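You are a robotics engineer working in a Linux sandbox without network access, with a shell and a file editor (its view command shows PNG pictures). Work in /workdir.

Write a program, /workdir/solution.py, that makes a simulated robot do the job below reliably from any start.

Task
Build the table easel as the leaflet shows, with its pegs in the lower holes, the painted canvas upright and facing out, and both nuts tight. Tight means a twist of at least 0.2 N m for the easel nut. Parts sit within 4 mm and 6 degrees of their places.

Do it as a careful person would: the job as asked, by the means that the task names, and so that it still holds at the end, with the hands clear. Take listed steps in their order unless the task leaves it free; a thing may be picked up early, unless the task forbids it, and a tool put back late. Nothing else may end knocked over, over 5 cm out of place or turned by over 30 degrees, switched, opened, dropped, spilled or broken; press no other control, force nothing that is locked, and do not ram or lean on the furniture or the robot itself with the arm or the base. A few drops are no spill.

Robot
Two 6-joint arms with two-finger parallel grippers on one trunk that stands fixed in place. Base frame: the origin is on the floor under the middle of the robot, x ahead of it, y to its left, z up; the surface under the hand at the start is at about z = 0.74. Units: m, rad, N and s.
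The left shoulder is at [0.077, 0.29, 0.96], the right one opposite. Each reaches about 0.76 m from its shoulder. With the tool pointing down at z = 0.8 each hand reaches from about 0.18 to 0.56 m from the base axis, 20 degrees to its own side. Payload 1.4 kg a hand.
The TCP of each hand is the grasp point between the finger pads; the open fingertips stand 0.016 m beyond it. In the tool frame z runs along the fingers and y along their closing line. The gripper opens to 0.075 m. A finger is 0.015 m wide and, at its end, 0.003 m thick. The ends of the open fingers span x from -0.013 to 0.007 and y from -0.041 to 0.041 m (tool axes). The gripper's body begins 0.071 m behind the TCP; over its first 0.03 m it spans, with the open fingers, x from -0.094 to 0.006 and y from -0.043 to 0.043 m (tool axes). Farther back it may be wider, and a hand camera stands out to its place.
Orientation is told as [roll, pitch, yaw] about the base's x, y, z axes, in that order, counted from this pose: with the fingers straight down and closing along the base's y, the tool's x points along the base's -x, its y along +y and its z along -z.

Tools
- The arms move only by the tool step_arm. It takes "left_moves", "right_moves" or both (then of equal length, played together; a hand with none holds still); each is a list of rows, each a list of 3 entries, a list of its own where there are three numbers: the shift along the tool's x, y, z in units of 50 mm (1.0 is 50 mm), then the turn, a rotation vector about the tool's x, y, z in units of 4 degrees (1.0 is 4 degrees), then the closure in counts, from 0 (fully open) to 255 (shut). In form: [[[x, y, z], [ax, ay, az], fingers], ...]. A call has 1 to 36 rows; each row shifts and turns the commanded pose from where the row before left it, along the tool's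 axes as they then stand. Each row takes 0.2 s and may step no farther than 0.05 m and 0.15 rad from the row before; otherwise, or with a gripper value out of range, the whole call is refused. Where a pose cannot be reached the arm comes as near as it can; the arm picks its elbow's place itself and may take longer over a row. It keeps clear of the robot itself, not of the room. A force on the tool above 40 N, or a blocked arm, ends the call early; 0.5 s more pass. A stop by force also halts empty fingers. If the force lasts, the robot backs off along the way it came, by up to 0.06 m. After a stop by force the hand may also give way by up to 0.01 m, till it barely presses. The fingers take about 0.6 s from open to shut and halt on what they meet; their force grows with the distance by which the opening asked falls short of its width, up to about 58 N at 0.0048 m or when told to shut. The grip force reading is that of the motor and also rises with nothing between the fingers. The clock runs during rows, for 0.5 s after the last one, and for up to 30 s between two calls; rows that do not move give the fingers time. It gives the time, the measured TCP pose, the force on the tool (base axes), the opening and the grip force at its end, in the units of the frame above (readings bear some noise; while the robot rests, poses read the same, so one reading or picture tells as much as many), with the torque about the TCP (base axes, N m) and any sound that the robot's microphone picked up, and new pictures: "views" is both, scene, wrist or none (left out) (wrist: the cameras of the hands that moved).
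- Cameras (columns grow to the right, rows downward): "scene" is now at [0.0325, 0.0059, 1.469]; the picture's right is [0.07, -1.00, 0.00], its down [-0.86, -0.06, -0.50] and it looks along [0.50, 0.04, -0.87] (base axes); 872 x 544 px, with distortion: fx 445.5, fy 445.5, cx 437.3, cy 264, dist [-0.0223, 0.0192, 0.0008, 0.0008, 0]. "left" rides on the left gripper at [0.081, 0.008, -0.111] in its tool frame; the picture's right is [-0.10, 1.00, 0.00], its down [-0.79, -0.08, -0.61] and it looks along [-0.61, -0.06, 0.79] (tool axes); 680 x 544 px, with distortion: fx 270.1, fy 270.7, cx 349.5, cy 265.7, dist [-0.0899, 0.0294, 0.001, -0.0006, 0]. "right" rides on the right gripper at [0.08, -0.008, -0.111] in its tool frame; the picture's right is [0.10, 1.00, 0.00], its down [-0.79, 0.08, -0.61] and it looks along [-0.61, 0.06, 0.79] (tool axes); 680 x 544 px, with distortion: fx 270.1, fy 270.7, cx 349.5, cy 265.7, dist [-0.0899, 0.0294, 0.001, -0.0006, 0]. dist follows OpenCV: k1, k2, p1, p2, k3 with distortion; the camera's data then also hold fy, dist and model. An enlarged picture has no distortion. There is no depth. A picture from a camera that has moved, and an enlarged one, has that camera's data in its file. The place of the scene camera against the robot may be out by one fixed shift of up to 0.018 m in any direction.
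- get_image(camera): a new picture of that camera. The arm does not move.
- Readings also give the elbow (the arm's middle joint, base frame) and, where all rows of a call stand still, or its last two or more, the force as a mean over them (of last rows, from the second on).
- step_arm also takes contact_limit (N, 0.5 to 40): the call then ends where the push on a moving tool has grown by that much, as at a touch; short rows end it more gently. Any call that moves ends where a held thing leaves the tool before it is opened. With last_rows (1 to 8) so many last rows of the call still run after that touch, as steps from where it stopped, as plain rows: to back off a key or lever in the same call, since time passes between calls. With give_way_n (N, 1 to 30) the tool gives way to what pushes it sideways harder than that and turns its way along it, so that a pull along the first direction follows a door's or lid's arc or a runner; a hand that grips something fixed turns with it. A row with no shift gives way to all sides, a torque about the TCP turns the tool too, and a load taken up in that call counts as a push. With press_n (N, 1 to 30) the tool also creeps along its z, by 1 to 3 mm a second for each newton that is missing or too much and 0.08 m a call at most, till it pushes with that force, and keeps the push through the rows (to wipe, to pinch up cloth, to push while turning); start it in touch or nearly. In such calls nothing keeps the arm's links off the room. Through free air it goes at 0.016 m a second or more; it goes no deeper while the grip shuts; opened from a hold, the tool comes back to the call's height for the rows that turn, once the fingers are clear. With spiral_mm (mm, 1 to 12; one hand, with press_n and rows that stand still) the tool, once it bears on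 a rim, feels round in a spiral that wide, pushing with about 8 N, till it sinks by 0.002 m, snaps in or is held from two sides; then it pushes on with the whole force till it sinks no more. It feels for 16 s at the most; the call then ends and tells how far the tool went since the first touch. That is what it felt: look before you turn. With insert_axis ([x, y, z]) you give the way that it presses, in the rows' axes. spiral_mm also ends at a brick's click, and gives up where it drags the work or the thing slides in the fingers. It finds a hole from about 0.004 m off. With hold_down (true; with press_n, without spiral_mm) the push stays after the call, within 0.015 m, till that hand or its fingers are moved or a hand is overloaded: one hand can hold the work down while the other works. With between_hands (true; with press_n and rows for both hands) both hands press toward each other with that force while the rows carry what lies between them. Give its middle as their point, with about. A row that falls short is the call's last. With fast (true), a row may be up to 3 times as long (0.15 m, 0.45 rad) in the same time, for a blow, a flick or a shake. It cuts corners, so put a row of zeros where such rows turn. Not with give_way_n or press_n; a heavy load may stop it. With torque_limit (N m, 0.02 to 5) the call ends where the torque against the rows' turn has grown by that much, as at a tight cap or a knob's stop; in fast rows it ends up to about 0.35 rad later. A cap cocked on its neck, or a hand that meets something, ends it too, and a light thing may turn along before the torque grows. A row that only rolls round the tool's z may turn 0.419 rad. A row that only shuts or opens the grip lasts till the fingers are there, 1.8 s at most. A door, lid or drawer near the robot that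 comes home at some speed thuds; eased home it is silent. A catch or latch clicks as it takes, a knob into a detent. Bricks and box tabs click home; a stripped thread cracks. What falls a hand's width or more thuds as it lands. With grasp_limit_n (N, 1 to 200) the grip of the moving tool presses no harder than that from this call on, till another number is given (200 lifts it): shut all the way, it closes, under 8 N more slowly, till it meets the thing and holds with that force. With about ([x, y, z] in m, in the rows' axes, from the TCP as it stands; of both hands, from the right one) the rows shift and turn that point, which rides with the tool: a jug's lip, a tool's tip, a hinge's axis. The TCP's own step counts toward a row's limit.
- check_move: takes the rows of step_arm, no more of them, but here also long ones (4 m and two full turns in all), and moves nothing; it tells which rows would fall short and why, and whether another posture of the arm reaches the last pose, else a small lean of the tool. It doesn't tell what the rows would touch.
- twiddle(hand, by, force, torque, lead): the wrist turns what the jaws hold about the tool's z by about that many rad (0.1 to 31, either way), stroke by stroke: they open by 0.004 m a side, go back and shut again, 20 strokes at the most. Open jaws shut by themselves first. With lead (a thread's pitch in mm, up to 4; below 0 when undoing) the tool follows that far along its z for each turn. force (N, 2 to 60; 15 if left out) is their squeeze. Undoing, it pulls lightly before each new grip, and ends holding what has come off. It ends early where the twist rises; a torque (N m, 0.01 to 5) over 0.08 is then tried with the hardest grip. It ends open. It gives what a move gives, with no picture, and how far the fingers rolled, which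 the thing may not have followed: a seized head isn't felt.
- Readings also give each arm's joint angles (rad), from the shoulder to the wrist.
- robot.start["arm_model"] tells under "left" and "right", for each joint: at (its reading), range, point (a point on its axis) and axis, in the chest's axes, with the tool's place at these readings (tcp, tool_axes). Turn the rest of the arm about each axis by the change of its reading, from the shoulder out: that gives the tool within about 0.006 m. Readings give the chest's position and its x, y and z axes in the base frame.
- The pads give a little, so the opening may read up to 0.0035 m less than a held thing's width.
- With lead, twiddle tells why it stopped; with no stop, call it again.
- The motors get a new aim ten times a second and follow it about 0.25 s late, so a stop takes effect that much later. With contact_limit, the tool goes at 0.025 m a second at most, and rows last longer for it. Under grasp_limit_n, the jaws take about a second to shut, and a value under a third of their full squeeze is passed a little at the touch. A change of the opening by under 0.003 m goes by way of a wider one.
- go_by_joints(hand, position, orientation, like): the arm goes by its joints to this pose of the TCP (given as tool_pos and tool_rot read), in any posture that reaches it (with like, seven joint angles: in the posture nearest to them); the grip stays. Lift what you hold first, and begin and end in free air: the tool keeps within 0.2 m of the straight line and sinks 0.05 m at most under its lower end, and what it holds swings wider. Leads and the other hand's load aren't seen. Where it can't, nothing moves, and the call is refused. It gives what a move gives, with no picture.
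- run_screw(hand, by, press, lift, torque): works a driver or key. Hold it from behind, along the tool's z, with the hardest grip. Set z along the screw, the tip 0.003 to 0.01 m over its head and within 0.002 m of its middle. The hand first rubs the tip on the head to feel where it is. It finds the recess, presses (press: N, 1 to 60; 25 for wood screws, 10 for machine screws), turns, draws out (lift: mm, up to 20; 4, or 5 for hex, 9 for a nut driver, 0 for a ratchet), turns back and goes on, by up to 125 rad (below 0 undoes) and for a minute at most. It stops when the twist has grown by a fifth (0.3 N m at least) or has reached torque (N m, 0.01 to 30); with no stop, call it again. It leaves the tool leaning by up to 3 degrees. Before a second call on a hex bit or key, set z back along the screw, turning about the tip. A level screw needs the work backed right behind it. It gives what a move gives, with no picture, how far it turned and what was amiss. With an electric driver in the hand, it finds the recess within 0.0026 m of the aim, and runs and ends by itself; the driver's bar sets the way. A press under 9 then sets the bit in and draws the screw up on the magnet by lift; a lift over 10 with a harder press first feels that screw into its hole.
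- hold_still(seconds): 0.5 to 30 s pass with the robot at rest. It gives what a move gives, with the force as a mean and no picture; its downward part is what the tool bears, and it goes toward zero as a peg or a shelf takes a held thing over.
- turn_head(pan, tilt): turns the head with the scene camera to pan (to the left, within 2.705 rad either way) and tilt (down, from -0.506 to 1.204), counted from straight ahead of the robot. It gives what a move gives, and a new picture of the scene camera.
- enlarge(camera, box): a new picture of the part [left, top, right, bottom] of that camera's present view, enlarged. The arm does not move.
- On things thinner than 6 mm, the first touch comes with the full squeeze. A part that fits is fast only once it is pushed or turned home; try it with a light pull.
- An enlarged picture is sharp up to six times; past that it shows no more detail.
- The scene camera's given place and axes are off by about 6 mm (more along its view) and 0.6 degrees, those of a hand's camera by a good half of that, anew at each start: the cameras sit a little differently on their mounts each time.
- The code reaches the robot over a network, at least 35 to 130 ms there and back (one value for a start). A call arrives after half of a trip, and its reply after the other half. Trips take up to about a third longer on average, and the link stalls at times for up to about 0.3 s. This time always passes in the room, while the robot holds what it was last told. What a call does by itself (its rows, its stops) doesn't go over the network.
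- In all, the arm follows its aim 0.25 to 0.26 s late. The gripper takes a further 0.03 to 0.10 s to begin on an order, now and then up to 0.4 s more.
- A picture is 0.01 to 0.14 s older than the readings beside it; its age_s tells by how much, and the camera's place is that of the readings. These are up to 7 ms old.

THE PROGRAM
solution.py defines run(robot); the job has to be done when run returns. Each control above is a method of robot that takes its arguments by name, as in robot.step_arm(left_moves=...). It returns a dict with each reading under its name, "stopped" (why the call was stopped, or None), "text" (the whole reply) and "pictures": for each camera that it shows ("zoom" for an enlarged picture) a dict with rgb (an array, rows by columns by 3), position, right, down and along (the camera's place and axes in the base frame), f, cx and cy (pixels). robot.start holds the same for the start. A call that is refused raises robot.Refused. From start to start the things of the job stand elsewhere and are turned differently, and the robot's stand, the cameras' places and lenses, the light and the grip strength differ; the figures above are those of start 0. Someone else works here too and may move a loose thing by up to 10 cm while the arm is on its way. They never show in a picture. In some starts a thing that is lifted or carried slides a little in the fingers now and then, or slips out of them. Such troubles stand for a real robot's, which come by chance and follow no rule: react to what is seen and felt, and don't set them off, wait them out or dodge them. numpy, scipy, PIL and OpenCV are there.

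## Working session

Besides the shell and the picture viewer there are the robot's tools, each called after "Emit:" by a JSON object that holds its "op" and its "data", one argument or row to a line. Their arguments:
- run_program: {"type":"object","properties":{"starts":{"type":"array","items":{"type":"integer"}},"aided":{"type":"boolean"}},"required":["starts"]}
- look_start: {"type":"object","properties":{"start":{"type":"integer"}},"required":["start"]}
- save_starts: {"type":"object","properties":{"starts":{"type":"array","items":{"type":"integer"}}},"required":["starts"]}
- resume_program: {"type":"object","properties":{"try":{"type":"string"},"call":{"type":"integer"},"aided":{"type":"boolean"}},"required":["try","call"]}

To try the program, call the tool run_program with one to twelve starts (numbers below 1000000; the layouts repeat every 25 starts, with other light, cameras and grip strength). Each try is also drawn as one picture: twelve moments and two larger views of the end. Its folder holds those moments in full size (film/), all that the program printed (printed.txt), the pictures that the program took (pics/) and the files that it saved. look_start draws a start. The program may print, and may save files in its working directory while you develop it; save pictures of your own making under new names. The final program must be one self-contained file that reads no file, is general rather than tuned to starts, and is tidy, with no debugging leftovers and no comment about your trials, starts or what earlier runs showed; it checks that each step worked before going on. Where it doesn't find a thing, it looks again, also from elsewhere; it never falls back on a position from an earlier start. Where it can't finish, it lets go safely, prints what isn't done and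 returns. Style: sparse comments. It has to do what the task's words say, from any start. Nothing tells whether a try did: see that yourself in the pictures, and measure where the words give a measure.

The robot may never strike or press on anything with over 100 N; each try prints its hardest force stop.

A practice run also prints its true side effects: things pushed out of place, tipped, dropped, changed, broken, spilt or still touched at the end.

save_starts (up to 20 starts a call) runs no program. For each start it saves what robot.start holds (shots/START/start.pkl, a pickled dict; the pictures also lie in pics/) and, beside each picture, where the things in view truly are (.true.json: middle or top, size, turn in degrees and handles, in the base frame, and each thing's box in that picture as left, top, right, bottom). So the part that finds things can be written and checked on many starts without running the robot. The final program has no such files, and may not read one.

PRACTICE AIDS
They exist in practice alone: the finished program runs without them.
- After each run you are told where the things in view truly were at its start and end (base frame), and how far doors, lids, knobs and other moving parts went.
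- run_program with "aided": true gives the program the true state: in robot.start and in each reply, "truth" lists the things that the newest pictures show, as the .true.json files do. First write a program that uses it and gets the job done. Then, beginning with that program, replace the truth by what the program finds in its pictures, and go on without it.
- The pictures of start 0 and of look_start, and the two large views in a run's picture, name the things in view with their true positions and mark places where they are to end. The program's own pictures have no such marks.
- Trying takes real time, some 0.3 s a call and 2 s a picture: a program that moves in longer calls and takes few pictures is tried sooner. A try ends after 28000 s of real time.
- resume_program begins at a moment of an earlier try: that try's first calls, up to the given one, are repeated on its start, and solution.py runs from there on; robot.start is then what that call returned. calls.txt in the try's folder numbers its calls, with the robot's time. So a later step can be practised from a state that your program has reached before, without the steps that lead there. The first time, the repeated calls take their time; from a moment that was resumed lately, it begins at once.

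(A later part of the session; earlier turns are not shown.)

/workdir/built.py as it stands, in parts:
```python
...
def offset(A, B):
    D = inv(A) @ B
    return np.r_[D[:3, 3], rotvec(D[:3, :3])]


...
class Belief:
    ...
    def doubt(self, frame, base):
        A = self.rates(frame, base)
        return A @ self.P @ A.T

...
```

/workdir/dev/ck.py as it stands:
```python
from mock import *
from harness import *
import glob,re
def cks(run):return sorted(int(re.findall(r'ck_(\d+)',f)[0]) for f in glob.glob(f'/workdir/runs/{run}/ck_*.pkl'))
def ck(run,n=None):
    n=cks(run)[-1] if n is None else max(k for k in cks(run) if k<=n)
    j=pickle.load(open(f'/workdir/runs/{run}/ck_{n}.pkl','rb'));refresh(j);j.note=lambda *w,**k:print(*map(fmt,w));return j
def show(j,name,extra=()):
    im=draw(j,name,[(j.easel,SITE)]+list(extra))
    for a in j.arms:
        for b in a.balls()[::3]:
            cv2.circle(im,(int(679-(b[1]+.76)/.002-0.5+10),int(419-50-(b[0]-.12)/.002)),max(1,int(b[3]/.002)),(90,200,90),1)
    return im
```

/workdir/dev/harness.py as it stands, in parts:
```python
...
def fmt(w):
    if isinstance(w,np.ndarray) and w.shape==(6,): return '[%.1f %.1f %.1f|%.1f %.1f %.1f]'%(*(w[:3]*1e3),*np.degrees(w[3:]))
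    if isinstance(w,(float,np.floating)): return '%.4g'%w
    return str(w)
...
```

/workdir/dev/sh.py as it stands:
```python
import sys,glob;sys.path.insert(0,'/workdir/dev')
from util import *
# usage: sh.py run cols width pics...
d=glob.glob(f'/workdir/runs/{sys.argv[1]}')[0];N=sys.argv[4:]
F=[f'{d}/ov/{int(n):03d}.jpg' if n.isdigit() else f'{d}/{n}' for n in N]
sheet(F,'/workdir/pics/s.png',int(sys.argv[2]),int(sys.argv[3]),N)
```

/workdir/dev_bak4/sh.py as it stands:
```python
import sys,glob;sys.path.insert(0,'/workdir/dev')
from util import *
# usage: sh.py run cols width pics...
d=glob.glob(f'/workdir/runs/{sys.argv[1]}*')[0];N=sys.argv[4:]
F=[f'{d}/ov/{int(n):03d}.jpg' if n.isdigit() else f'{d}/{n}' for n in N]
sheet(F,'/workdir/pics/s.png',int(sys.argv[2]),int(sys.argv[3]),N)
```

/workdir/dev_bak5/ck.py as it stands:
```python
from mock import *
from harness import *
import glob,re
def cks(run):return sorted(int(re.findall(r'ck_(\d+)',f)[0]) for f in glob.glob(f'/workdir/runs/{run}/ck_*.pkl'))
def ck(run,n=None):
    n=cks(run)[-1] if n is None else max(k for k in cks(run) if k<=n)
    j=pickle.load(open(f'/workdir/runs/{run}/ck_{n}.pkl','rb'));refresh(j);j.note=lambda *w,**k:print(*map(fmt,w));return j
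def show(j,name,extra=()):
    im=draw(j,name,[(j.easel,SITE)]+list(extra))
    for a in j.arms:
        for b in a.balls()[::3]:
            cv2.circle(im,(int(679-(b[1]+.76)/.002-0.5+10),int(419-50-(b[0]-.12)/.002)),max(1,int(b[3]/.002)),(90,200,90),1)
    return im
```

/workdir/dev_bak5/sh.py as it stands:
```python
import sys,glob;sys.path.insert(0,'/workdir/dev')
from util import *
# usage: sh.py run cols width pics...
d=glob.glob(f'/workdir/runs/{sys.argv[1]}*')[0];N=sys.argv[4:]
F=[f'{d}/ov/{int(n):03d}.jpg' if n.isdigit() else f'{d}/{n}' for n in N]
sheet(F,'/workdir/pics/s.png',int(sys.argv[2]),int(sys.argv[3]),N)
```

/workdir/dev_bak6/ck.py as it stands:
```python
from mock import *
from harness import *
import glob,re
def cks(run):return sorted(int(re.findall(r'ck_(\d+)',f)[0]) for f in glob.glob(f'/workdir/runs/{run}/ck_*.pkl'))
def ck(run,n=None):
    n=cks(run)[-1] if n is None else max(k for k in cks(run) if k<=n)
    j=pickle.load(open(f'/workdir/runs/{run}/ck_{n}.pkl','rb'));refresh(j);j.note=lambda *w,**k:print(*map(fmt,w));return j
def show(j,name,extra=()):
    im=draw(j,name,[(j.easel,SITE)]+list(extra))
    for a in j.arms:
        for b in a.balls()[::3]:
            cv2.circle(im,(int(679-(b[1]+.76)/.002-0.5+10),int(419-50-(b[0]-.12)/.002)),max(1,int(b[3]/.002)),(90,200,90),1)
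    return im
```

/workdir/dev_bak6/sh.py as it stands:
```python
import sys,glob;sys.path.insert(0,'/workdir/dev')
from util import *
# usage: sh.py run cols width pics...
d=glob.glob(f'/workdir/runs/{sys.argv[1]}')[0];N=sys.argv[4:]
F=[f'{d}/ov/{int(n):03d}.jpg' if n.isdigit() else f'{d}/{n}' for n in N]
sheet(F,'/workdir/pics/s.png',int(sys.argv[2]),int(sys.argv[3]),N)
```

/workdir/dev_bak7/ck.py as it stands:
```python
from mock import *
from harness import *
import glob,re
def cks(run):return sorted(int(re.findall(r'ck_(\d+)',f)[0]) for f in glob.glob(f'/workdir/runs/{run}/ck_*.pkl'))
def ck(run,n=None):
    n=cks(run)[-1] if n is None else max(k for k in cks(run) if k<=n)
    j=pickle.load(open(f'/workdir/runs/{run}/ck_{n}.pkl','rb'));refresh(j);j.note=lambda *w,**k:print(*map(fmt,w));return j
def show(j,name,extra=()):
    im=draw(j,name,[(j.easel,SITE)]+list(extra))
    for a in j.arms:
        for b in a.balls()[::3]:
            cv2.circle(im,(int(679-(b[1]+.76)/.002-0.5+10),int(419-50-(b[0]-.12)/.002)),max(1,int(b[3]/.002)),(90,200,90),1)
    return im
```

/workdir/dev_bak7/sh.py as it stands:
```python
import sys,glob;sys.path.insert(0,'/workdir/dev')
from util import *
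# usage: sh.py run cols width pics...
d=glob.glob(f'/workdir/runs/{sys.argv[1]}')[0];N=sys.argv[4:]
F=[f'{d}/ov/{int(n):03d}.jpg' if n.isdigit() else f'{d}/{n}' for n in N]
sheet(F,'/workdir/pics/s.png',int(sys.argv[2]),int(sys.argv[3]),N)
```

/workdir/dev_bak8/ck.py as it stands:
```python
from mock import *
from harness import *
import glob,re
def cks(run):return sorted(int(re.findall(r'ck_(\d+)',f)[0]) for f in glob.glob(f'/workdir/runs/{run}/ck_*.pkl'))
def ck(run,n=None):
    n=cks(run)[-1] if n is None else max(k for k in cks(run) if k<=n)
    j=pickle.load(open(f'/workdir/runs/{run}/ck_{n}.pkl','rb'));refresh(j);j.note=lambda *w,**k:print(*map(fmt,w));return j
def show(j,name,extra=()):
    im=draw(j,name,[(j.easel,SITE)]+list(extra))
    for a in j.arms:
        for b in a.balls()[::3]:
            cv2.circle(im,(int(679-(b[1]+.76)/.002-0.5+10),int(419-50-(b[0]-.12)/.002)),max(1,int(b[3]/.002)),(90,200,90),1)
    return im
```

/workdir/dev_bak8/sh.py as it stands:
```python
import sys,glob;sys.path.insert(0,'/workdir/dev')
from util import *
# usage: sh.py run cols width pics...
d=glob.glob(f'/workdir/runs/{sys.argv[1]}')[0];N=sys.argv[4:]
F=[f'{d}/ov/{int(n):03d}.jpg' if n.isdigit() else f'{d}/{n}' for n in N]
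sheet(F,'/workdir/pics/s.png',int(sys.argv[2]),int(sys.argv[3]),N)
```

View /workdir/pics/s.png

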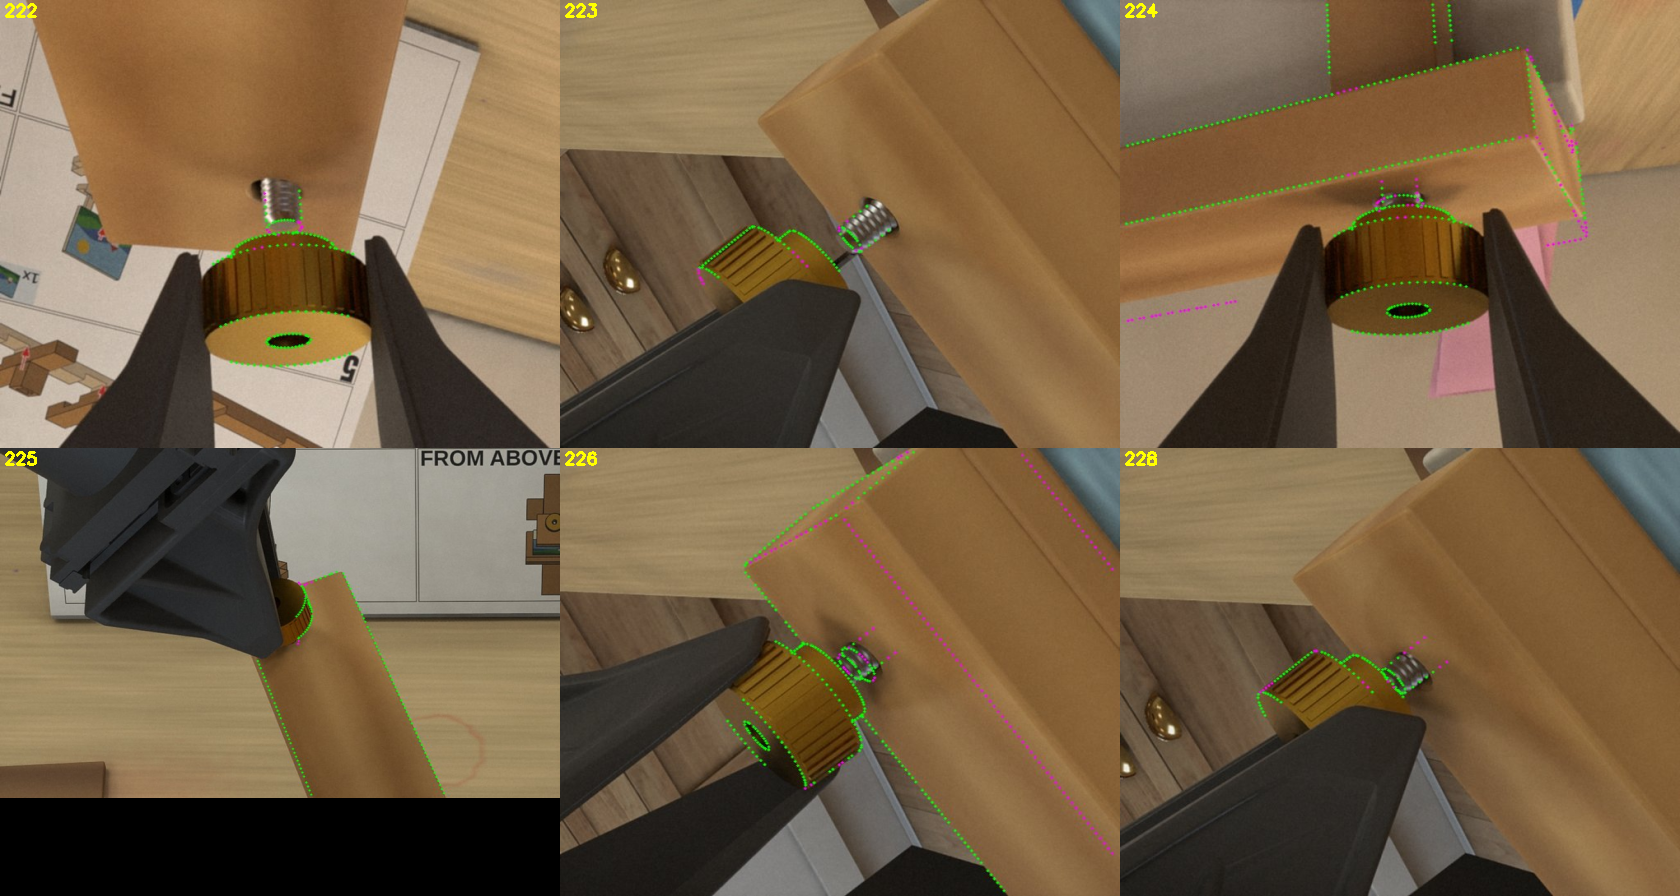

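```bash
cd /workdir/runs; awk '$1>=178 && $1<=252' 042_start116/all.txt | cut -c1-120 | grep -v "board\|ledge\|head \|nut \|canvas" | head -120; cd ../dev; cat > t1.py <<'E'
from ck import *
import glob,re
for st in ('116','120','106'):
  for n in sorted(int(re.findall(r'ck_(\d+)',f)[0]) for f in glob.glob(f'/workdir/runs/042_start{st}/ck_*.pkl')):
    j=ck('042_start'+st,n)
    if j.slots[4].part and n<900:
        print(st,n,*[fmt(offset(inv(s.on[0].T)@s.T, inv(s.on[0].part.world)@s.part.world)) for s in j.slots[1:5]], fmt(np.sqrt(np.diag(j.belief.doubt(j.slots[3].part,j.slots[1].part)))))
E
python t1.py
```

```text
178 326s   pic 47 upright OK n136 q1.00 c0.2 [-0.3 -0.2 -0.3|-0.0 0.1 0.1]
178 326s feel 0.5 [0.3 0.0 -0.0|-0.1 0.0 0.1]
178 326s MARK holds upright 11:02:00 cpu 34 rss 227
182 342s   pic 48 upright OK n137 q0.95 c0.4 [-0.1 -0.2 -0.0|0.1 0.1 -0.2]
182 342s feel 0.5 [-0.0 0.0 0.2|0.1 0.1 -0.0]
183 342s   pic 49 upright OK n206 q0.93 c1.7 [0.8 -0.7 0.6|-0.3 -0.2 -0.5]
183 342s   pic 49 peg BAD n10 q0.89 c0.2 [0.5 0.2 -0.1|0.0 0.0 0.0]
183 342s   pic 49 peg BAD n9 q1.00 c0.3 [0.9 0.3 -0.3|0.1 0.0 0.1]
183 342s   pic 49 upright OK n115 q0.91 c0.1 [-0.1 0.1 -0.0|0.0 0.0 -0.2]
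183 342s vantage 0.7188 0.6571 45
183 342s MARK over upright 11:02:28 cpu 36 rss 227
185 345s   pic 50 upright OK n218 q0.96 c0.4 [0.0 -0.1 0.1|0.0 0.0 -0.1]
185 345s   pic 50 foot OK n96 q0.85 c1.3 [0.4 -0.0 -0.2|-0.1 0.0 -0.3]
186 345s   pic 51 upright OK n87 q0.93 c0.7 [0.7 0.3 -0.4|0.1 -0.1 -0.0]
186 345s   pic 51 foot OK n322 q0.96 c0.6 [-0.1 -0.1 0.6|0.0 -0.2 0.1]
186 345s seen [-1.5 1.8 29.3|0.6 0.1 -0.1] 0
189 348s   pic 52 upright OK n212 q0.95 c0.5 [-0.0 -0.2 0.0|-0.0 0.1 -0.0]
189 348s   pic 52 foot OK n94 q0.76 c0.7 [0.2 0.3 0.1|-0.1 0.1 0.1]
190 348s   pic 53 upright OK n84 q0.99 c0.6 [-0.5 -0.1 0.8|0.1 -0.0 -0.2]
190 348s   pic 53 foot OK n325 q0.97 c0.4 [-0.5 0.1 1.1|-0.1 -0.2 0.0]
190 348s seen [0.9 -0.3 32.1|-0.1 -0.1 0.1] 0
194 352s settle [-0.8 -0.3 30.7|-0.0 0.1 -0.3]
195 353s peck [0.1 -0.3 21.4|0.2 0.1 0.0]
196 355s shove 0 1 0 [-0.9 0.4 0.9|0.2 0.5 -0.1] [-0.5  2.   2.4]
197 357s shove 0 0 0 [-0.2 -0.1 0.8|-0.1 -0.1 -0.3] [0.5 0.5 1.6]
201 360s   pic 54 upright OK n193 q0.96 c2.1 [0.6 0.0 0.5|-0.3 0.2 -0.6]
201 360s   pic 54 peg BAD n14 q0.72 c0.1 [1.1 0.2 -0.1|-0.0 -0.0 0.0]
201 360s   pic 54 peg OK n16 q0.96 c0.8 [0.3 0.1 0.4|-0.1 -0.0 0.0]
201 360s   pic 54 upright OK n123 q0.93 c0.8 [0.3 0.1 -0.1|-0.3 0.3 -0.1]
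201 360s placed [0.1 -0.9 0.6|-1.4 0.2 -0.2]
201 360s MARK done upright 11:03:03 cpu 37 rss 227
201 360s fetch peg right 0.8625 6 [ 0.     -0.0259  0.0114] [ 0.      0.6691 -0.7431]
208 385s   pic 55 peg OK n33 q0.89 c0.8 [-0.3 0.9 -0.2|-0.1 -0.0 0.0]
208 385s   pic 55 peg OK n32 q0.92 c1.0 [-0.0 2.0 -0.6|-0.3 -0.0 -0.2]
209 385s   pic 56 peg OK n80 q1.00 c5.5 [-0.0 1.1 -0.1|-0.9 0.0 0.0]
212 389s take peg [0.7 0.2 0.5|-0.1 0.1 0.0]
214 391s chocks 0.0156
221 398s width 0.0116 0.013
223 399s   pic 57 peg OK n21 q1.00 c1.9 [-0.3 2.5 0.2|0.5 -0.0 0.6]
223 399s feel 0.5 [-0.9 -0.0 0.2|-0.2 -0.5 -0.3]
223 399s MARK holds peg 11:03:50 cpu 39 rss 227
226 407s   pic 58 peg OK n21 q0.99 c0.8 [0.2 1.8 -0.5|-0.2 0.0 0.0]
226 407s feel 0.5 [-0.3 0.0 0.4|-0.0 0.1 -0.1]
227 407s   pic 59 upright BAD n13 q0.85 c0.1 [-0.4 -0.2 -0.1|0.0 -0.0 -0.1]
227 407s   pic 59 upright OK n40 q1.00 c0.6 [-0.3 0.9 0.3|0.1 -0.0 0.1]
227 407s   pic 59 rail OK n66 q0.93 c0.3 [0.0 0.2 0.1|0.0 0.0 -0.1]
227 407s   pic 59 foot OK n140 q0.92 c2.3 [0.1 -0.7 0.0|0.1 0.1 -0.0]
227 407s   pic 59 foot OK n115 q0.96 c2.7 [-0.5 0.5 -0.2|0.0 0.1 -0.1]
227 407s   pic 59 peg BAD n12 q0.97 c0.1 [0.1 0.4 -0.2|-0.1 -0.0 -0.0]
227 407s steady left 0.622 [-0.0067  0.0724  0.0321] [ 0.3536 -0.6124 -0.7071]
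231 419s   pic 60 upright OK n118 q0.83 c3.0 [0.3 -0.7 0.2|-0.0 -0.1 -1.4]
231 419s   pic 60 rail OK n135 q0.95 c1.5 [-0.1 -0.6 0.0|0.1 0.1 -0.0]
231 419s   pic 60 foot OK n154 q0.88 c0.2 [0.0 0.2 0.1|0.0 0.1 -0.0]
231 419s   pic 60 foot OK n92 q0.96 c4.8 [-0.0 -0.6 -0.3|-0.2 -0.0 0.2]
235 424s presses [-1.3 -1.1 -1.8|0.3 0.1 0.0] [-2.4  1.7 11.6] 0.0044
235 424s MARK over peg 11:04:29 cpu 39 rss 227
237 426s   pic 61 peg OK n21 q1.00 c0.8 [0.2 1.7 -0.5|-0.2 0.0 -0.0]
237 426s   pic 61 upright OK n85 q0.97 c18.8 [-0.8 -1.9 1.0|-0.1 0.1 -1.5]
237 426s seen [1.6 0.4 13.9|0.1 1.5 0.4] 0
240 428s   pic 62 peg OK n21 q1.00 c0.4 [0.1 0.7 -0.3|-0.3 -0.0 -0.0]
240 428s   pic 62 upright OK n75 q0.87 c17.8 [0.6 -4.4 0.7|-0.1 -0.1 -2.1]
240 428s seen [-1.5 -2.3 11.7|-0.1 2.1 -0.3] 0
243 430s   pic 63 peg OK n20 q1.00 c0.2 [0.1 0.6 -0.2|-0.2 -0.0 0.0]
243 430s   pic 63 upright OK n85 q0.91 c7.6 [-0.7 -3.4 0.6|-0.3 0.3 -1.9]
243 430s seen [0.5 0.2 13.9|0.2 1.2 0.3] 0
246 433s   pic 64 peg OK n20 q1.00 c0.2 [0.1 0.5 -0.2|-0.2 -0.0 0.0]
246 433s   pic 64 upright OK n86 q0.89 c10.3 [-0.7 -2.7 0.2|-0.2 0.0 -1.8]
246 433s seen [0.6 0.5 14.8|0.2 0.6 0.0] 0
247 434s settle [0.3 0.1 16.2|-0.0 0.2 -0.1]
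248 435s peck [-0.7 -0.6 7.1|-0.2 -0.1 -0.1]
249 435s   pic 65 peg OK n20 q1.00 c0.2 [0.1 0.8 -0.2|-0.0 0.0 0.1]
249 435s   pic 65 upright OK n76 q0.86 c2.2 [-0.9 -1.6 -0.2|0.2 -0.0 -2.1]
249 435s seen [0.1 -0.4 5.4|-0.3 1.7 -0.1] 0
250 437s shove -1 0.5 0 [3.2 2.0 0.3|-0.1 -0.5 0.3] [-1.2 -1.1  0. ]
251 437s   pic 66 peg OK n20 q1.00 c0.1 [-0.0 0.2 -0.1|-0.1 0.0 -0.0]
251 437s   pic 66 upright OK n94 q0.81 c1.0 [-0.5 -0.4 -0.1|0.2 -0.0 -1.6]
251 437s seen [3.6 2.0 -0.4|-0.2 0.7 0.3] 0
251 437s TROUBLE the peg does not go home
251 437s MARK trouble 11:04:58 cpu 41 rss 227
116 201 [0.6 -0.3 -0.0|0.1 0.0 0.2] [-0.3 0.0 0.1|-0.0 -0.0 0.1] [-0.1 -0.4 0.7|-1.8 -0.2 -0.6] [0.0 -0.1 0.5|-1.2 0.2 -0.1] [0.4 0.5 0.2|0.2 0.2 0.6]
116 223 [0.6 -0.3 -0.0|0.1 0.0 0.2] [-0.4 0.0 0.1|-0.0 -0.0 0.1] [-0.1 -0.4 0.7|-1.8 -0.2 -0.6] [0.0 -0.1 0.5|-1.2 0.2 -0.1] [0.4 0.5 0.2|0.2 0.2 0.6]
116 235 [0.5 -0.3 -0.0|0.0 0.0 0.2] [-0.3 -0.1 0.0|-0.0 -0.0 0.0] [0.1 -0.4 0.7|-1.7 -0.2 -0.7] [0.3 0.0 0.7|-1.2 0.1 -0.7] [0.4 0.5 0.2|0.3 0.5 0.6]
116 251 [-0.0 -2.7 1.1|-0.3 -0.2 -1.2] [-0.3 -0.1 0.0|-0.0 -0.0 0.0] [0.0 -3.8 1.7|-1.7 -0.5 -4.1] [0.3 0.0 0.7|-1.2 0.1 -0.7] [0.7 3.3 0.8|1.1 0.4 1.9]
116 261 [-0.2 -3.1 1.3|-0.4 -0.2 -1.4] [-0.3 -0.1 0.0|-0.0 -0.0 0.0] [-0.1 -6.1 2.3|-1.7 -0.4 -5.5] [0.3 0.0 0.7|-1.2 0.1 -0.7] [0.8 2.7 0.7|1.7 1.7 2.1]
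116 272 [0.5 -0.6 0.1|-0.0 0.0 0.0] [-0.3 -0.1 -0.0|-0.0 -0.0 -0.0] [-0.7 -9.6 3.4|-1.9 -0.4 -7.4] [0.4 0.0 0.8|-1.2 0.1 -0.7] [0.7 1.2 0.4|1.7 1.8 1.7]
116 300 [0.5 -0.5 0.0|0.0 -0.0 0.0] [-0.5 -0.1 -0.0|0.0 -0.0 -0.1] [-2.2 -11.5 4.1|0.2 -0.5 -9.8] [0.4 -0.1 0.8|-1.5 0.0 0.5] [0.7 1.9 0.5|1.7 1.6 1.6]
116 308 [0.5 -0.5 0.0|-0.0 -0.0 0.1] [-0.5 -0.1 -0.0|0.0 -0.0 -0.1] [-2.3 -11.7 4.1|0.2 -0.5 -9.9] [0.4 -0.1 0.8|-1.5 0.0 0.5] [0.8 1.9 0.5|2.1 2.4 2.1]
116 322 [0.5 -0.5 0.0|0.0 -0.0 0.1] [-0.5 -0.2 -0.0|0.0 -0.0 -0.1] [-2.2 -11.6 4.1|0.2 -0.5 -9.9] [0.4 -0.1 0.8|-1.1 0.2 -0.0] [0.8 1.8 0.4|2.1 2.4 2.1]
116 326 [0.5 -0.5 0.0|0.0 -0.0 0.1] [-0.5 -0.2 -0.0|0.0 -0.0 -0.1] [-2.2 -11.6 4.1|0.2 -0.5 -9.9] [0.4 -0.1 0.8|-1.1 0.2 -0.0] [0.9 1.8 0.4|2.5 2.9 2.5]
116 346 [0.5 -0.4 -0.1|0.0 0.0 0.1] [-0.5 -0.2 -0.0|0.0 -0.0 -0.1] [-2.3 -11.9 4.1|0.2 -0.5 -10.0] [0.4 -0.1 0.8|-1.1 0.2 0.0] [0.9 1.8 0.4|2.5 2.9 2.5]
116 359 [0.5 -0.3 -0.1|0.0 -0.0 0.1] [-0.6 -0.2 -0.0|0.0 -0.0 -0.1] [-2.5 -12.3 4.3|0.2 -0.5 -10.2] [0.4 -0.2 0.9|-1.4 0.1 1.0] [0.9 1.7 0.4|2.5 2.9 2.5]
116 380 [0.5 -0.3 -0.1|0.0 -0.0 0.2] [-0.6 -0.2 -0.1|0.0 -0.0 -0.1] [-3.5 -13.2 4.5|1.0 -0.1 -11.3] [0.4 -0.2 0.9|-1.7 -0.0 1.1] [0.3 1.0 0.3|1.0 0.2 1.1]
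116 387 [0.6 -0.3 -0.1|0.0 -0.0 0.2] [-0.6 -0.2 -0.1|0.0 -0.0 -0.1] [-3.5 -13.2 4.5|0.9 -0.1 -11.3] [0.4 -0.2 0.9|-1.7 -0.0 1.1] [0.5 1.0 0.3|1.6 1.7 1.8]
116 401 [0.5 -0.4 -0.1|0.0 -0.0 0.1] [-0.6 -0.2 -0.1|0.0 -0.0 -0.1] [-3.7 -13.9 4.2|-3.7 0.3 -11.4] [0.4 -0.2 0.9|-1.3 -0.0 -0.2] [0.2 0.8 0.3|0.4 0.2 1.7]
116 405 [0.5 -0.4 -0.1|0.0 -0.0 0.1] [-0.6 -0.2 -0.1|0.0 -0.0 -0.1] [-3.7 -13.9 4.2|-3.7 0.3 -11.4] [0.4 -0.2 0.9|-1.3 -0.0 -0.2] [0.5 0.8 0.3|1.3 1.7 2.2]
116 434 [0.5 -0.4 -0.0|0.0 -0.0 0.1] [-0.6 -0.2 -0.1|0.0 -0.1 -0.1] [-3.6 -13.9 4.1|-3.7 0.4 -11.4] [0.2 -0.3 0.9|-1.8 0.6 -0.7] [0.5 0.8 0.3|1.3 1.7 2.2]
116 438 [0.5 -0.4 -0.0|0.0 -0.0 0.1] [-0.6 -0.2 -0.0|0.0 -0.1 -0.1] [-3.6 -13.9 4.2|-3.7 0.4 -11.4] [0.2 -0.3 0.9|-1.8 0.6 -0.7] [0.6 0.9 0.3|1.8 2.4 2.6]
116 444 [0.5 -0.4 -0.0|0.0 -0.0 0.1] [-0.6 -0.2 -0.0|0.0 -0.0 -0.1] [-3.6 -13.9 4.2|-3.7 0.4 -11.4] [0.2 -0.3 0.9|-1.8 0.6 -0.7] [0.6 0.9 0.3|1.8 2.4 2.6]
116 445 [0.5 -0.4 -0.0|-0.0 -0.0 0.1] [-0.6 -0.2 -0.0|0.0 -0.0 -0.1] [-3.6 -13.9 4.2|-3.7 0.4 -11.4] [0.2 -0.3 0.9|-1.8 0.6 -0.7] [0.8 0.9 0.3|2.2 2.9 3.0]
116 451 [0.5 -0.4 -0.0|-0.0 -0.0 0.1] [-0.6 -0.2 -0.0|0.0 -0.0 -0.1] [-3.6 -13.9 4.2|-3.7 0.4 -11.4] [0.2 -0.3 0.9|-1.8 0.6 -0.7] [0.8 0.9 0.3|2.2 2.9 3.0]
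120 272 [0.2 0.0 0.0|0.0 -0.0 -0.0] [-0.7 -0.3 0.0|-0.0 -0.0 -0.3] [0.4 -0.5 0.4|-1.5 -0.1 -0.2] [-0.0 -0.0 0.5|-1.3 0.1 0.1] [0.3 0.5 0.3|0.2 0.2 0.5]
120 308 [0.2 0.0 0.0|0.0 -0.0 0.0] [-0.7 -0.3 0.0|-0.0 -0.0 -0.4] [0.4 -0.5 0.4|-1.5 -0.1 -0.2] [0.2 -0.1 0.4|-1.2 0.1 0.3] [0.3 0.4 0.2|0.2 0.2 0.5]
120 318 [0.2 0.0 -0.0|0.0 -0.0 0.0] [-0.7 -0.3 0.0|-0.0 -0.0 -0.3] [0.4 -0.4 0.4|-1.5 -0.0 -0.2] [0.2 -0.1 0.4|-1.2 0.1 0.3] [0.3 0.4 0.2|0.2 0.2 0.5]
120 332 [0.2 -0.0 -0.0|0.0 -0.0 0.1] [-0.8 -0.3 0.1|-0.0 0.0 -0.3] [0.5 -0.5 0.5|-1.3 -0.3 -0.1] [0.6 0.1 0.6|-1.3 0.0 0.5] [0.3 0.3 0.2|0.2 0.2 0.6]
120 350 [0.2 -0.0 -0.0|0.0 -0.0 0.1] [-0.6 -0.3 0.1|-0.0 0.0 -0.2] [0.5 -0.5 0.8|-1.2 0.1 -0.1] [0.5 0.0 0.6|-0.9 -0.2 1.0] [0.3 0.3 0.2|0.1 0.2 0.5]
120 378 [0.2 -0.1 -0.0|0.0 -0.0 0.1] [-0.6 -0.3 0.1|-0.0 0.0 -0.2] [0.5 -0.5 0.8|-1.2 0.1 0.0] [0.5 0.0 0.6|-1.0 -0.2 0.9] [0.3 0.2 0.2|0.1 0.2 0.5]
120 388 [0.2 -0.1 -0.0|0.0 -0.0 0.1] [-0.6 -0.3 0.1|-0.0 0.0 -0.2] [0.5 -0.5 0.8|-1.2 0.1 -0.0] [0.5 0.0 0.6|-1.0 -0.2 0.9] [0.3 0.2 0.2|0.1 0.2 0.5]
120 400 [0.2 -0.1 -0.0|0.0 -0.0 0.1] [-0.5 -0.4 0.1|-0.0 0.0 -0.1] [0.5 -0.5 0.9|-1.4 -0.0 -0.2] [0.3 -0.1 0.6|-1.2 -0.0 0.7] [0.2 0.2 0.2|0.2 0.2 0.5]
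120 416 [0.4 0.3 0.2|-0.1 -1.4 -0.4] [-0.6 -0.3 0.1|-0.0 -0.0 -0.2] [0.4 0.3 1.2|-1.6 -3.8 -3.0] [0.4 -0.1 0.9|-1.4 0.0 -0.6] [0.4 0.4 0.2|0.2 1.1 0.8]
120 429 [-0.0 -0.1 -0.0|0.1 0.9 0.4] [-0.6 -0.3 0.1|-0.0 -0.0 -0.2] [0.7 -0.1 1.0|-1.3 -0.7 -1.2] [0.4 -0.1 0.9|-1.4 0.1 -0.7] [0.4 0.3 0.2|0.1 0.5 0.5]
120 436 [0.1 -0.0 0.0|0.0 0.2 0.1] [-0.7 -0.3 0.1|-0.0 0.0 -0.2] [0.6 -0.1 1.0|-1.1 -0.2 -0.3] [0.4 -0.2 1.0|-1.1 0.0 -0.5] [0.3 0.2 0.2|0.2 0.3 0.5]
120 468 [0.1 -0.1 0.0|0.0 0.3 0.2] [-0.7 -0.3 0.1|-0.0 0.0 -0.2] [0.7 -0.1 1.0|-1.1 -0.4 0.2] [0.4 -0.2 1.1|-1.1 0.1 -0.6] [0.3 0.2 0.2|0.1 0.5 0.4]
120 487 [0.1 -0.1 0.0|0.0 0.3 0.2] [-0.7 -0.3 0.1|-0.0 0.0 -0.2] [0.7 -0.1 1.0|-1.1 -0.4 0.2] [0.4 -0.2 1.1|-1.1 0.1 -0.6] [0.3 0.2 0.2|0.1 0.5 0.4]
120 495 [0.1 -0.0 0.0|0.0 0.2 0.2] [-0.7 -0.3 0.1|-0.0 0.0 -0.2] [0.6 -0.2 1.1|-1.1 -0.4 0.5] [0.4 -0.1 1.0|-0.8 -0.2 -0.4] [0.2 0.2 0.2|0.3 0.3 0.5]
120 511 [0.1 -0.0 0.0|0.0 0.2 0.1] [-0.7 -0.3 0.1|-0.0 -0.0 -0.3] [0.6 -0.2 1.0|-1.0 -0.4 0.6] [0.5 -0.2 1.0|-0.9 -0.3 -0.3] [0.3 0.2 0.2|0.2 0.4 0.6]
120 535 [0.1 -0.0 0.0|0.0 0.2 0.1] [-0.7 -0.3 0.1|-0.0 -0.0 -0.3] [0.6 -0.2 1.0|-1.0 -0.4 0.6] [0.4 -0.2 1.0|-0.9 -0.3 -0.4] [0.3 0.2 0.2|0.2 0.4 0.6]
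120 545 [0.1 -0.0 0.0|0.0 0.2 0.1] [-0.7 -0.3 0.1|-0.0 -0.0 -0.3] [0.6 -0.2 1.0|-1.0 -0.4 0.6] [0.4 -0.2 1.0|-0.9 -0.3 -0.4] [0.3 0.2 0.2|0.2 0.4 0.6]
120 554 [0.1 -0.0 0.0|0.0 0.2 0.2] [-0.7 -0.3 0.1|-0.0 -0.0 -0.3] [0.6 -0.2 1.0|-1.0 -0.4 0.5] [0.4 -0.2 1.0|-1.0 -0.1 -0.3] [0.3 0.2 0.2|0.3 0.6 0.6]
120 573 [0.1 -0.0 0.0|0.0 0.2 0.2] [-0.7 -0.3 0.1|-0.0 -0.0 -0.3] [0.6 -0.2 1.0|-1.1 -0.2 0.3] [0.3 -0.2 0.9|-1.0 -0.0 -0.3] [0.3 0.3 0.2|0.4 0.5 0.6]
120 586 [0.1 -0.0 0.0|0.0 0.2 0.2] [-0.7 -0.3 0.1|-0.0 -0.0 -0.3] [0.6 -0.2 1.0|-1.1 -0.3 0.3] [0.3 -0.2 0.9|-1.0 -0.1 -0.3] [0.3 0.3 0.2|0.4 0.5 0.6]
120 595 [0.1 -0.0 0.0|0.0 0.1 0.1] [-0.7 -0.3 0.1|-0.0 -0.0 -0.3] [0.4 -0.3 1.0|-1.0 0.0 0.4] [0.3 -0.2 0.9|-0.9 0.1 -0.3] [0.3 0.2 0.2|0.2 0.2 0.6]
120 614 [0.1 -0.0 0.0|0.0 0.1 0.1] [-0.7 -0.3 0.1|-0.0 -0.0 -0.3] [0.4 -0.2 0.0|-0.9 -0.0 -0.4] [0.3 -0.2 0.9|-1.0 0.0 -0.3] [0.2 0.2 0.2|0.2 0.3 0.5]
120 783 [0.1 -0.0 0.0|0.0 0.1 0.1] [-0.7 -0.3 0.1|-0.0 -0.0 -0.3] [0.4 -0.2 0.2|-0.9 0.1 -0.5] [0.3 -0.3 0.9|-1.3 0.3 -0.3] [0.3 0.3 0.3|0.5 0.4 0.9]
120 829 [0.1 -0.0 0.0|0.0 0.1 0.1] [-0.8 -0.4 0.1|-0.0 0.0 -0.3] [0.4 -0.3 0.3|-1.3 0.3 -0.4] [0.3 -0.3 1.0|-1.4 0.3 -0.3] [0.3 0.3 0.3|0.3 0.3 0.8]
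120 851 [0.1 -0.0 0.0|0.0 0.1 0.1] [-0.8 -0.4 0.1|-0.0 0.0 -0.3] [0.4 -0.3 0.3|-1.3 0.3 -0.4] [0.3 -0.3 1.0|-1.4 0.3 -0.3] [0.3 0.3 0.3|0.3 0.3 0.8]
120 858 [0.1 0.2 -0.0|0.2 0.2 0.2] [-0.8 -0.4 0.1|-0.0 0.0 -0.3] [0.3 -3.5 0.3|-2.4 0.0 -0.2] [0.4 -0.2 1.0|-0.8 0.2 -0.5] [0.3 1.4 0.3|0.6 0.3 0.8]
120 884 [0.1 0.3 -0.1|0.3 0.3 0.2] [-0.4 1.6 1.8|-0.7 0.0 -0.6] [0.3 -3.7 0.3|-2.5 0.0 -0.2] [0.2 -0.9 0.0|-0.4 0.1 -1.3] [0.4 1.4 0.3|0.6 0.5 0.8]
106 367 [0.7 -0.3 -0.2|0.2 0.0 0.3] [-0.1 -0.2 -0.0|0.0 -0.0 -0.1] [0.4 0.1 1.1|-2.0 -0.1 -0.5] [-0.0 -0.2 0.8|-1.4 0.2 -0.0] [0.4 0.5 0.2|0.2 0.2 0.5]
106 383 [0.6 -0.2 -0.2|0.1 0.0 0.3] [-0.1 -0.2 -0.0|0.0 -0.0 -0.2] [0.4 -0.2 1.0|-1.8 0.1 -0.4] [0.2 -0.3 0.8|-1.3 0.2 -0.1] [0.4 0.4 0.2|0.2 0.2 0.5]
106 397 [0.6 -0.2 -0.2|0.1 0.0 0.2] [-0.2 -0.4 -0.0|0.0 -0.0 -0.3] [0.4 -0.3 1.0|-1.7 -0.2 -0.3] [0.3 -0.2 0.8|-1.2 0.1 -0.1] [0.3 0.4 0.2|0.3 0.3 0.6]
106 440 [0.6 -0.2 -0.2|0.1 -0.0 0.2] [-0.3 -0.5 -0.0|0.0 -0.0 -0.3] [-0.1 -0.2 1.0|-0.9 0.4 -1.2] [0.4 -0.2 0.8|-1.4 -0.1 0.1] [0.2 0.4 0.2|0.7 0.2 0.7]
106 476 [0.6 -0.2 -0.2|0.1 0.0 0.2] [-0.3 -0.5 -0.0|0.0 -0.0 -0.3] [-0.0 -0.3 1.0|-1.2 0.4 -0.7] [0.4 -0.2 0.8|-1.5 -0.1 0.1] [0.2 0.3 0.2|0.2 0.2 0.6]
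106 488 [0.6 -0.1 -0.2|0.1 -0.0 0.2] [-0.4 -0.5 -0.1|0.0 -0.0 -0.4] [-0.0 -0.2 1.1|-1.1 0.2 -0.3] [0.4 -0.2 0.9|-1.4 0.1 -0.3] [0.2 0.3 0.2|0.2 0.2 0.5]
106 522 [0.6 -0.1 -0.2|0.1 -0.0 0.2] [-0.4 -0.5 -0.1|0.0 -0.1 -0.3] [-0.0 -0.1 1.2|-0.9 0.1 -0.5] [0.3 0.0 1.1|-1.1 0.1 1.0] [0.2 0.3 0.2|0.3 0.2 0.8]
106 538 [0.6 -0.1 -0.2|0.1 -0.0 0.2] [-0.4 -0.6 -0.1|0.0 -0.1 -0.3] [-0.0 -0.1 1.2|-0.9 0.1 -0.5] [0.3 0.0 1.1|-1.1 0.1 1.0] [0.2 0.3 0.2|0.3 0.2 0.8]
106 546 [0.6 -0.1 -0.3|0.2 -0.0 0.2] [-0.4 -0.6 -0.1|0.0 -0.0 -0.3] [-0.0 -0.1 1.2|-0.9 0.1 -0.3] [0.2 -0.1 1.2|-1.3 0.0 0.9] [0.2 0.2 0.2|0.2 0.2 0.6]
106 580 [0.6 -0.1 -0.3|0.1 -0.0 0.2] [-0.3 -0.6 -0.0|0.0 -0.0 -0.3] [-0.1 -0.1 1.2|-0.6 0.1 0.2] [0.1 -0.1 1.3|-0.9 0.2 0.6] [0.2 0.2 0.2|0.1 0.4 0.4]
106 647 [0.5 -0.1 -0.3|0.1 -0.0 0.2] [-0.3 -0.7 -0.1|0.0 -0.0 -0.2] [-0.0 -0.1 1.2|-0.6 -0.0 0.2] [0.1 -0.0 1.3|-0.9 0.1 0.6] [0.2 0.2 0.2|0.1 0.2 0.4]
106 655 [0.5 -0.1 -0.3|0.1 -0.0 0.1] [-0.3 -0.7 -0.1|0.0 -0.0 -0.2] [-0.0 -0.1 1.3|-0.6 0.2 0.1] [0.0 -0.0 1.4|-0.9 0.2 0.3] [0.2 0.2 0.2|0.3 0.2 0.5]
106 671 [0.5 -0.1 -0.3|0.1 -0.0 0.1] [-0.3 -0.7 -0.1|0.0 -0.0 -0.2] [-0.0 -0.1 1.3|-0.6 0.2 0.1] [0.0 0.0 1.4|-0.9 0.2 0.3] [0.2 0.2 0.2|0.4 0.4 0.6]
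106 704 [0.5 -0.1 -0.3|0.1 -0.0 0.1] [-0.3 -0.7 -0.1|0.0 -0.0 -0.2] [-0.0 -0.1 1.3|-0.6 0.2 0.1] [0.0 0.0 1.4|-0.9 0.2 0.3] [0.2 0.2 0.2|0.4 0.4 0.6]
106 732 [0.5 -0.1 -0.3|0.1 -0.0 0.1] [-0.3 -0.7 -0.1|0.0 -0.0 -0.2] [-0.0 -0.1 1.3|-0.6 0.2 0.1] [0.0 0.0 1.4|-0.9 0.2 0.3] [0.2 0.2 0.2|0.4 0.4 0.6]
106 761 [0.5 -0.1 -0.3|0.1 -0.0 0.1] [-0.3 -0.7 -0.1|0.0 -0.0 -0.2] [-0.0 -0.1 1.3|-0.6 0.2 0.1] [0.0 0.0 1.4|-0.9 0.2 0.3] [0.2 0.2 0.2|0.4 0.4 0.6]
106 788 [0.5 -0.1 -0.3|0.1 -0.0 0.1] [-0.3 -0.7 -0.1|0.1 -0.0 -0.2] [-0.0 -0.1 1.3|-0.6 0.1 0.2] [0.0 -0.0 1.3|-0.9 0.2 0.3] [0.2 0.2 0.2|0.3 0.2 0.5]
106 800 [0.5 -0.1 -0.3|0.1 -0.0 0.1] [-0.3 -0.7 -0.1|0.1 -0.0 -0.2] [-0.0 -0.1 1.3|-0.6 0.1 0.2] [0.0 -0.0 1.3|-0.9 0.2 0.3] [0.2 0.2 0.2|0.3 0.2 0.5]
106 808 [0.5 -0.1 -0.3|0.1 -0.0 0.1] [-0.3 -0.7 -0.1|0.1 -0.0 -0.2] [-0.0 0.0 1.2|-0.1 0.2 0.2] [0.1 -0.0 1.3|-0.9 -0.1 0.3] [0.2 0.2 0.2|0.4 0.2 0.6]
```

```bash
cd /workdir; python dev/sh.py 042_start116 3 560 59 60 61 62 64 66
```

```text
(no output)
```

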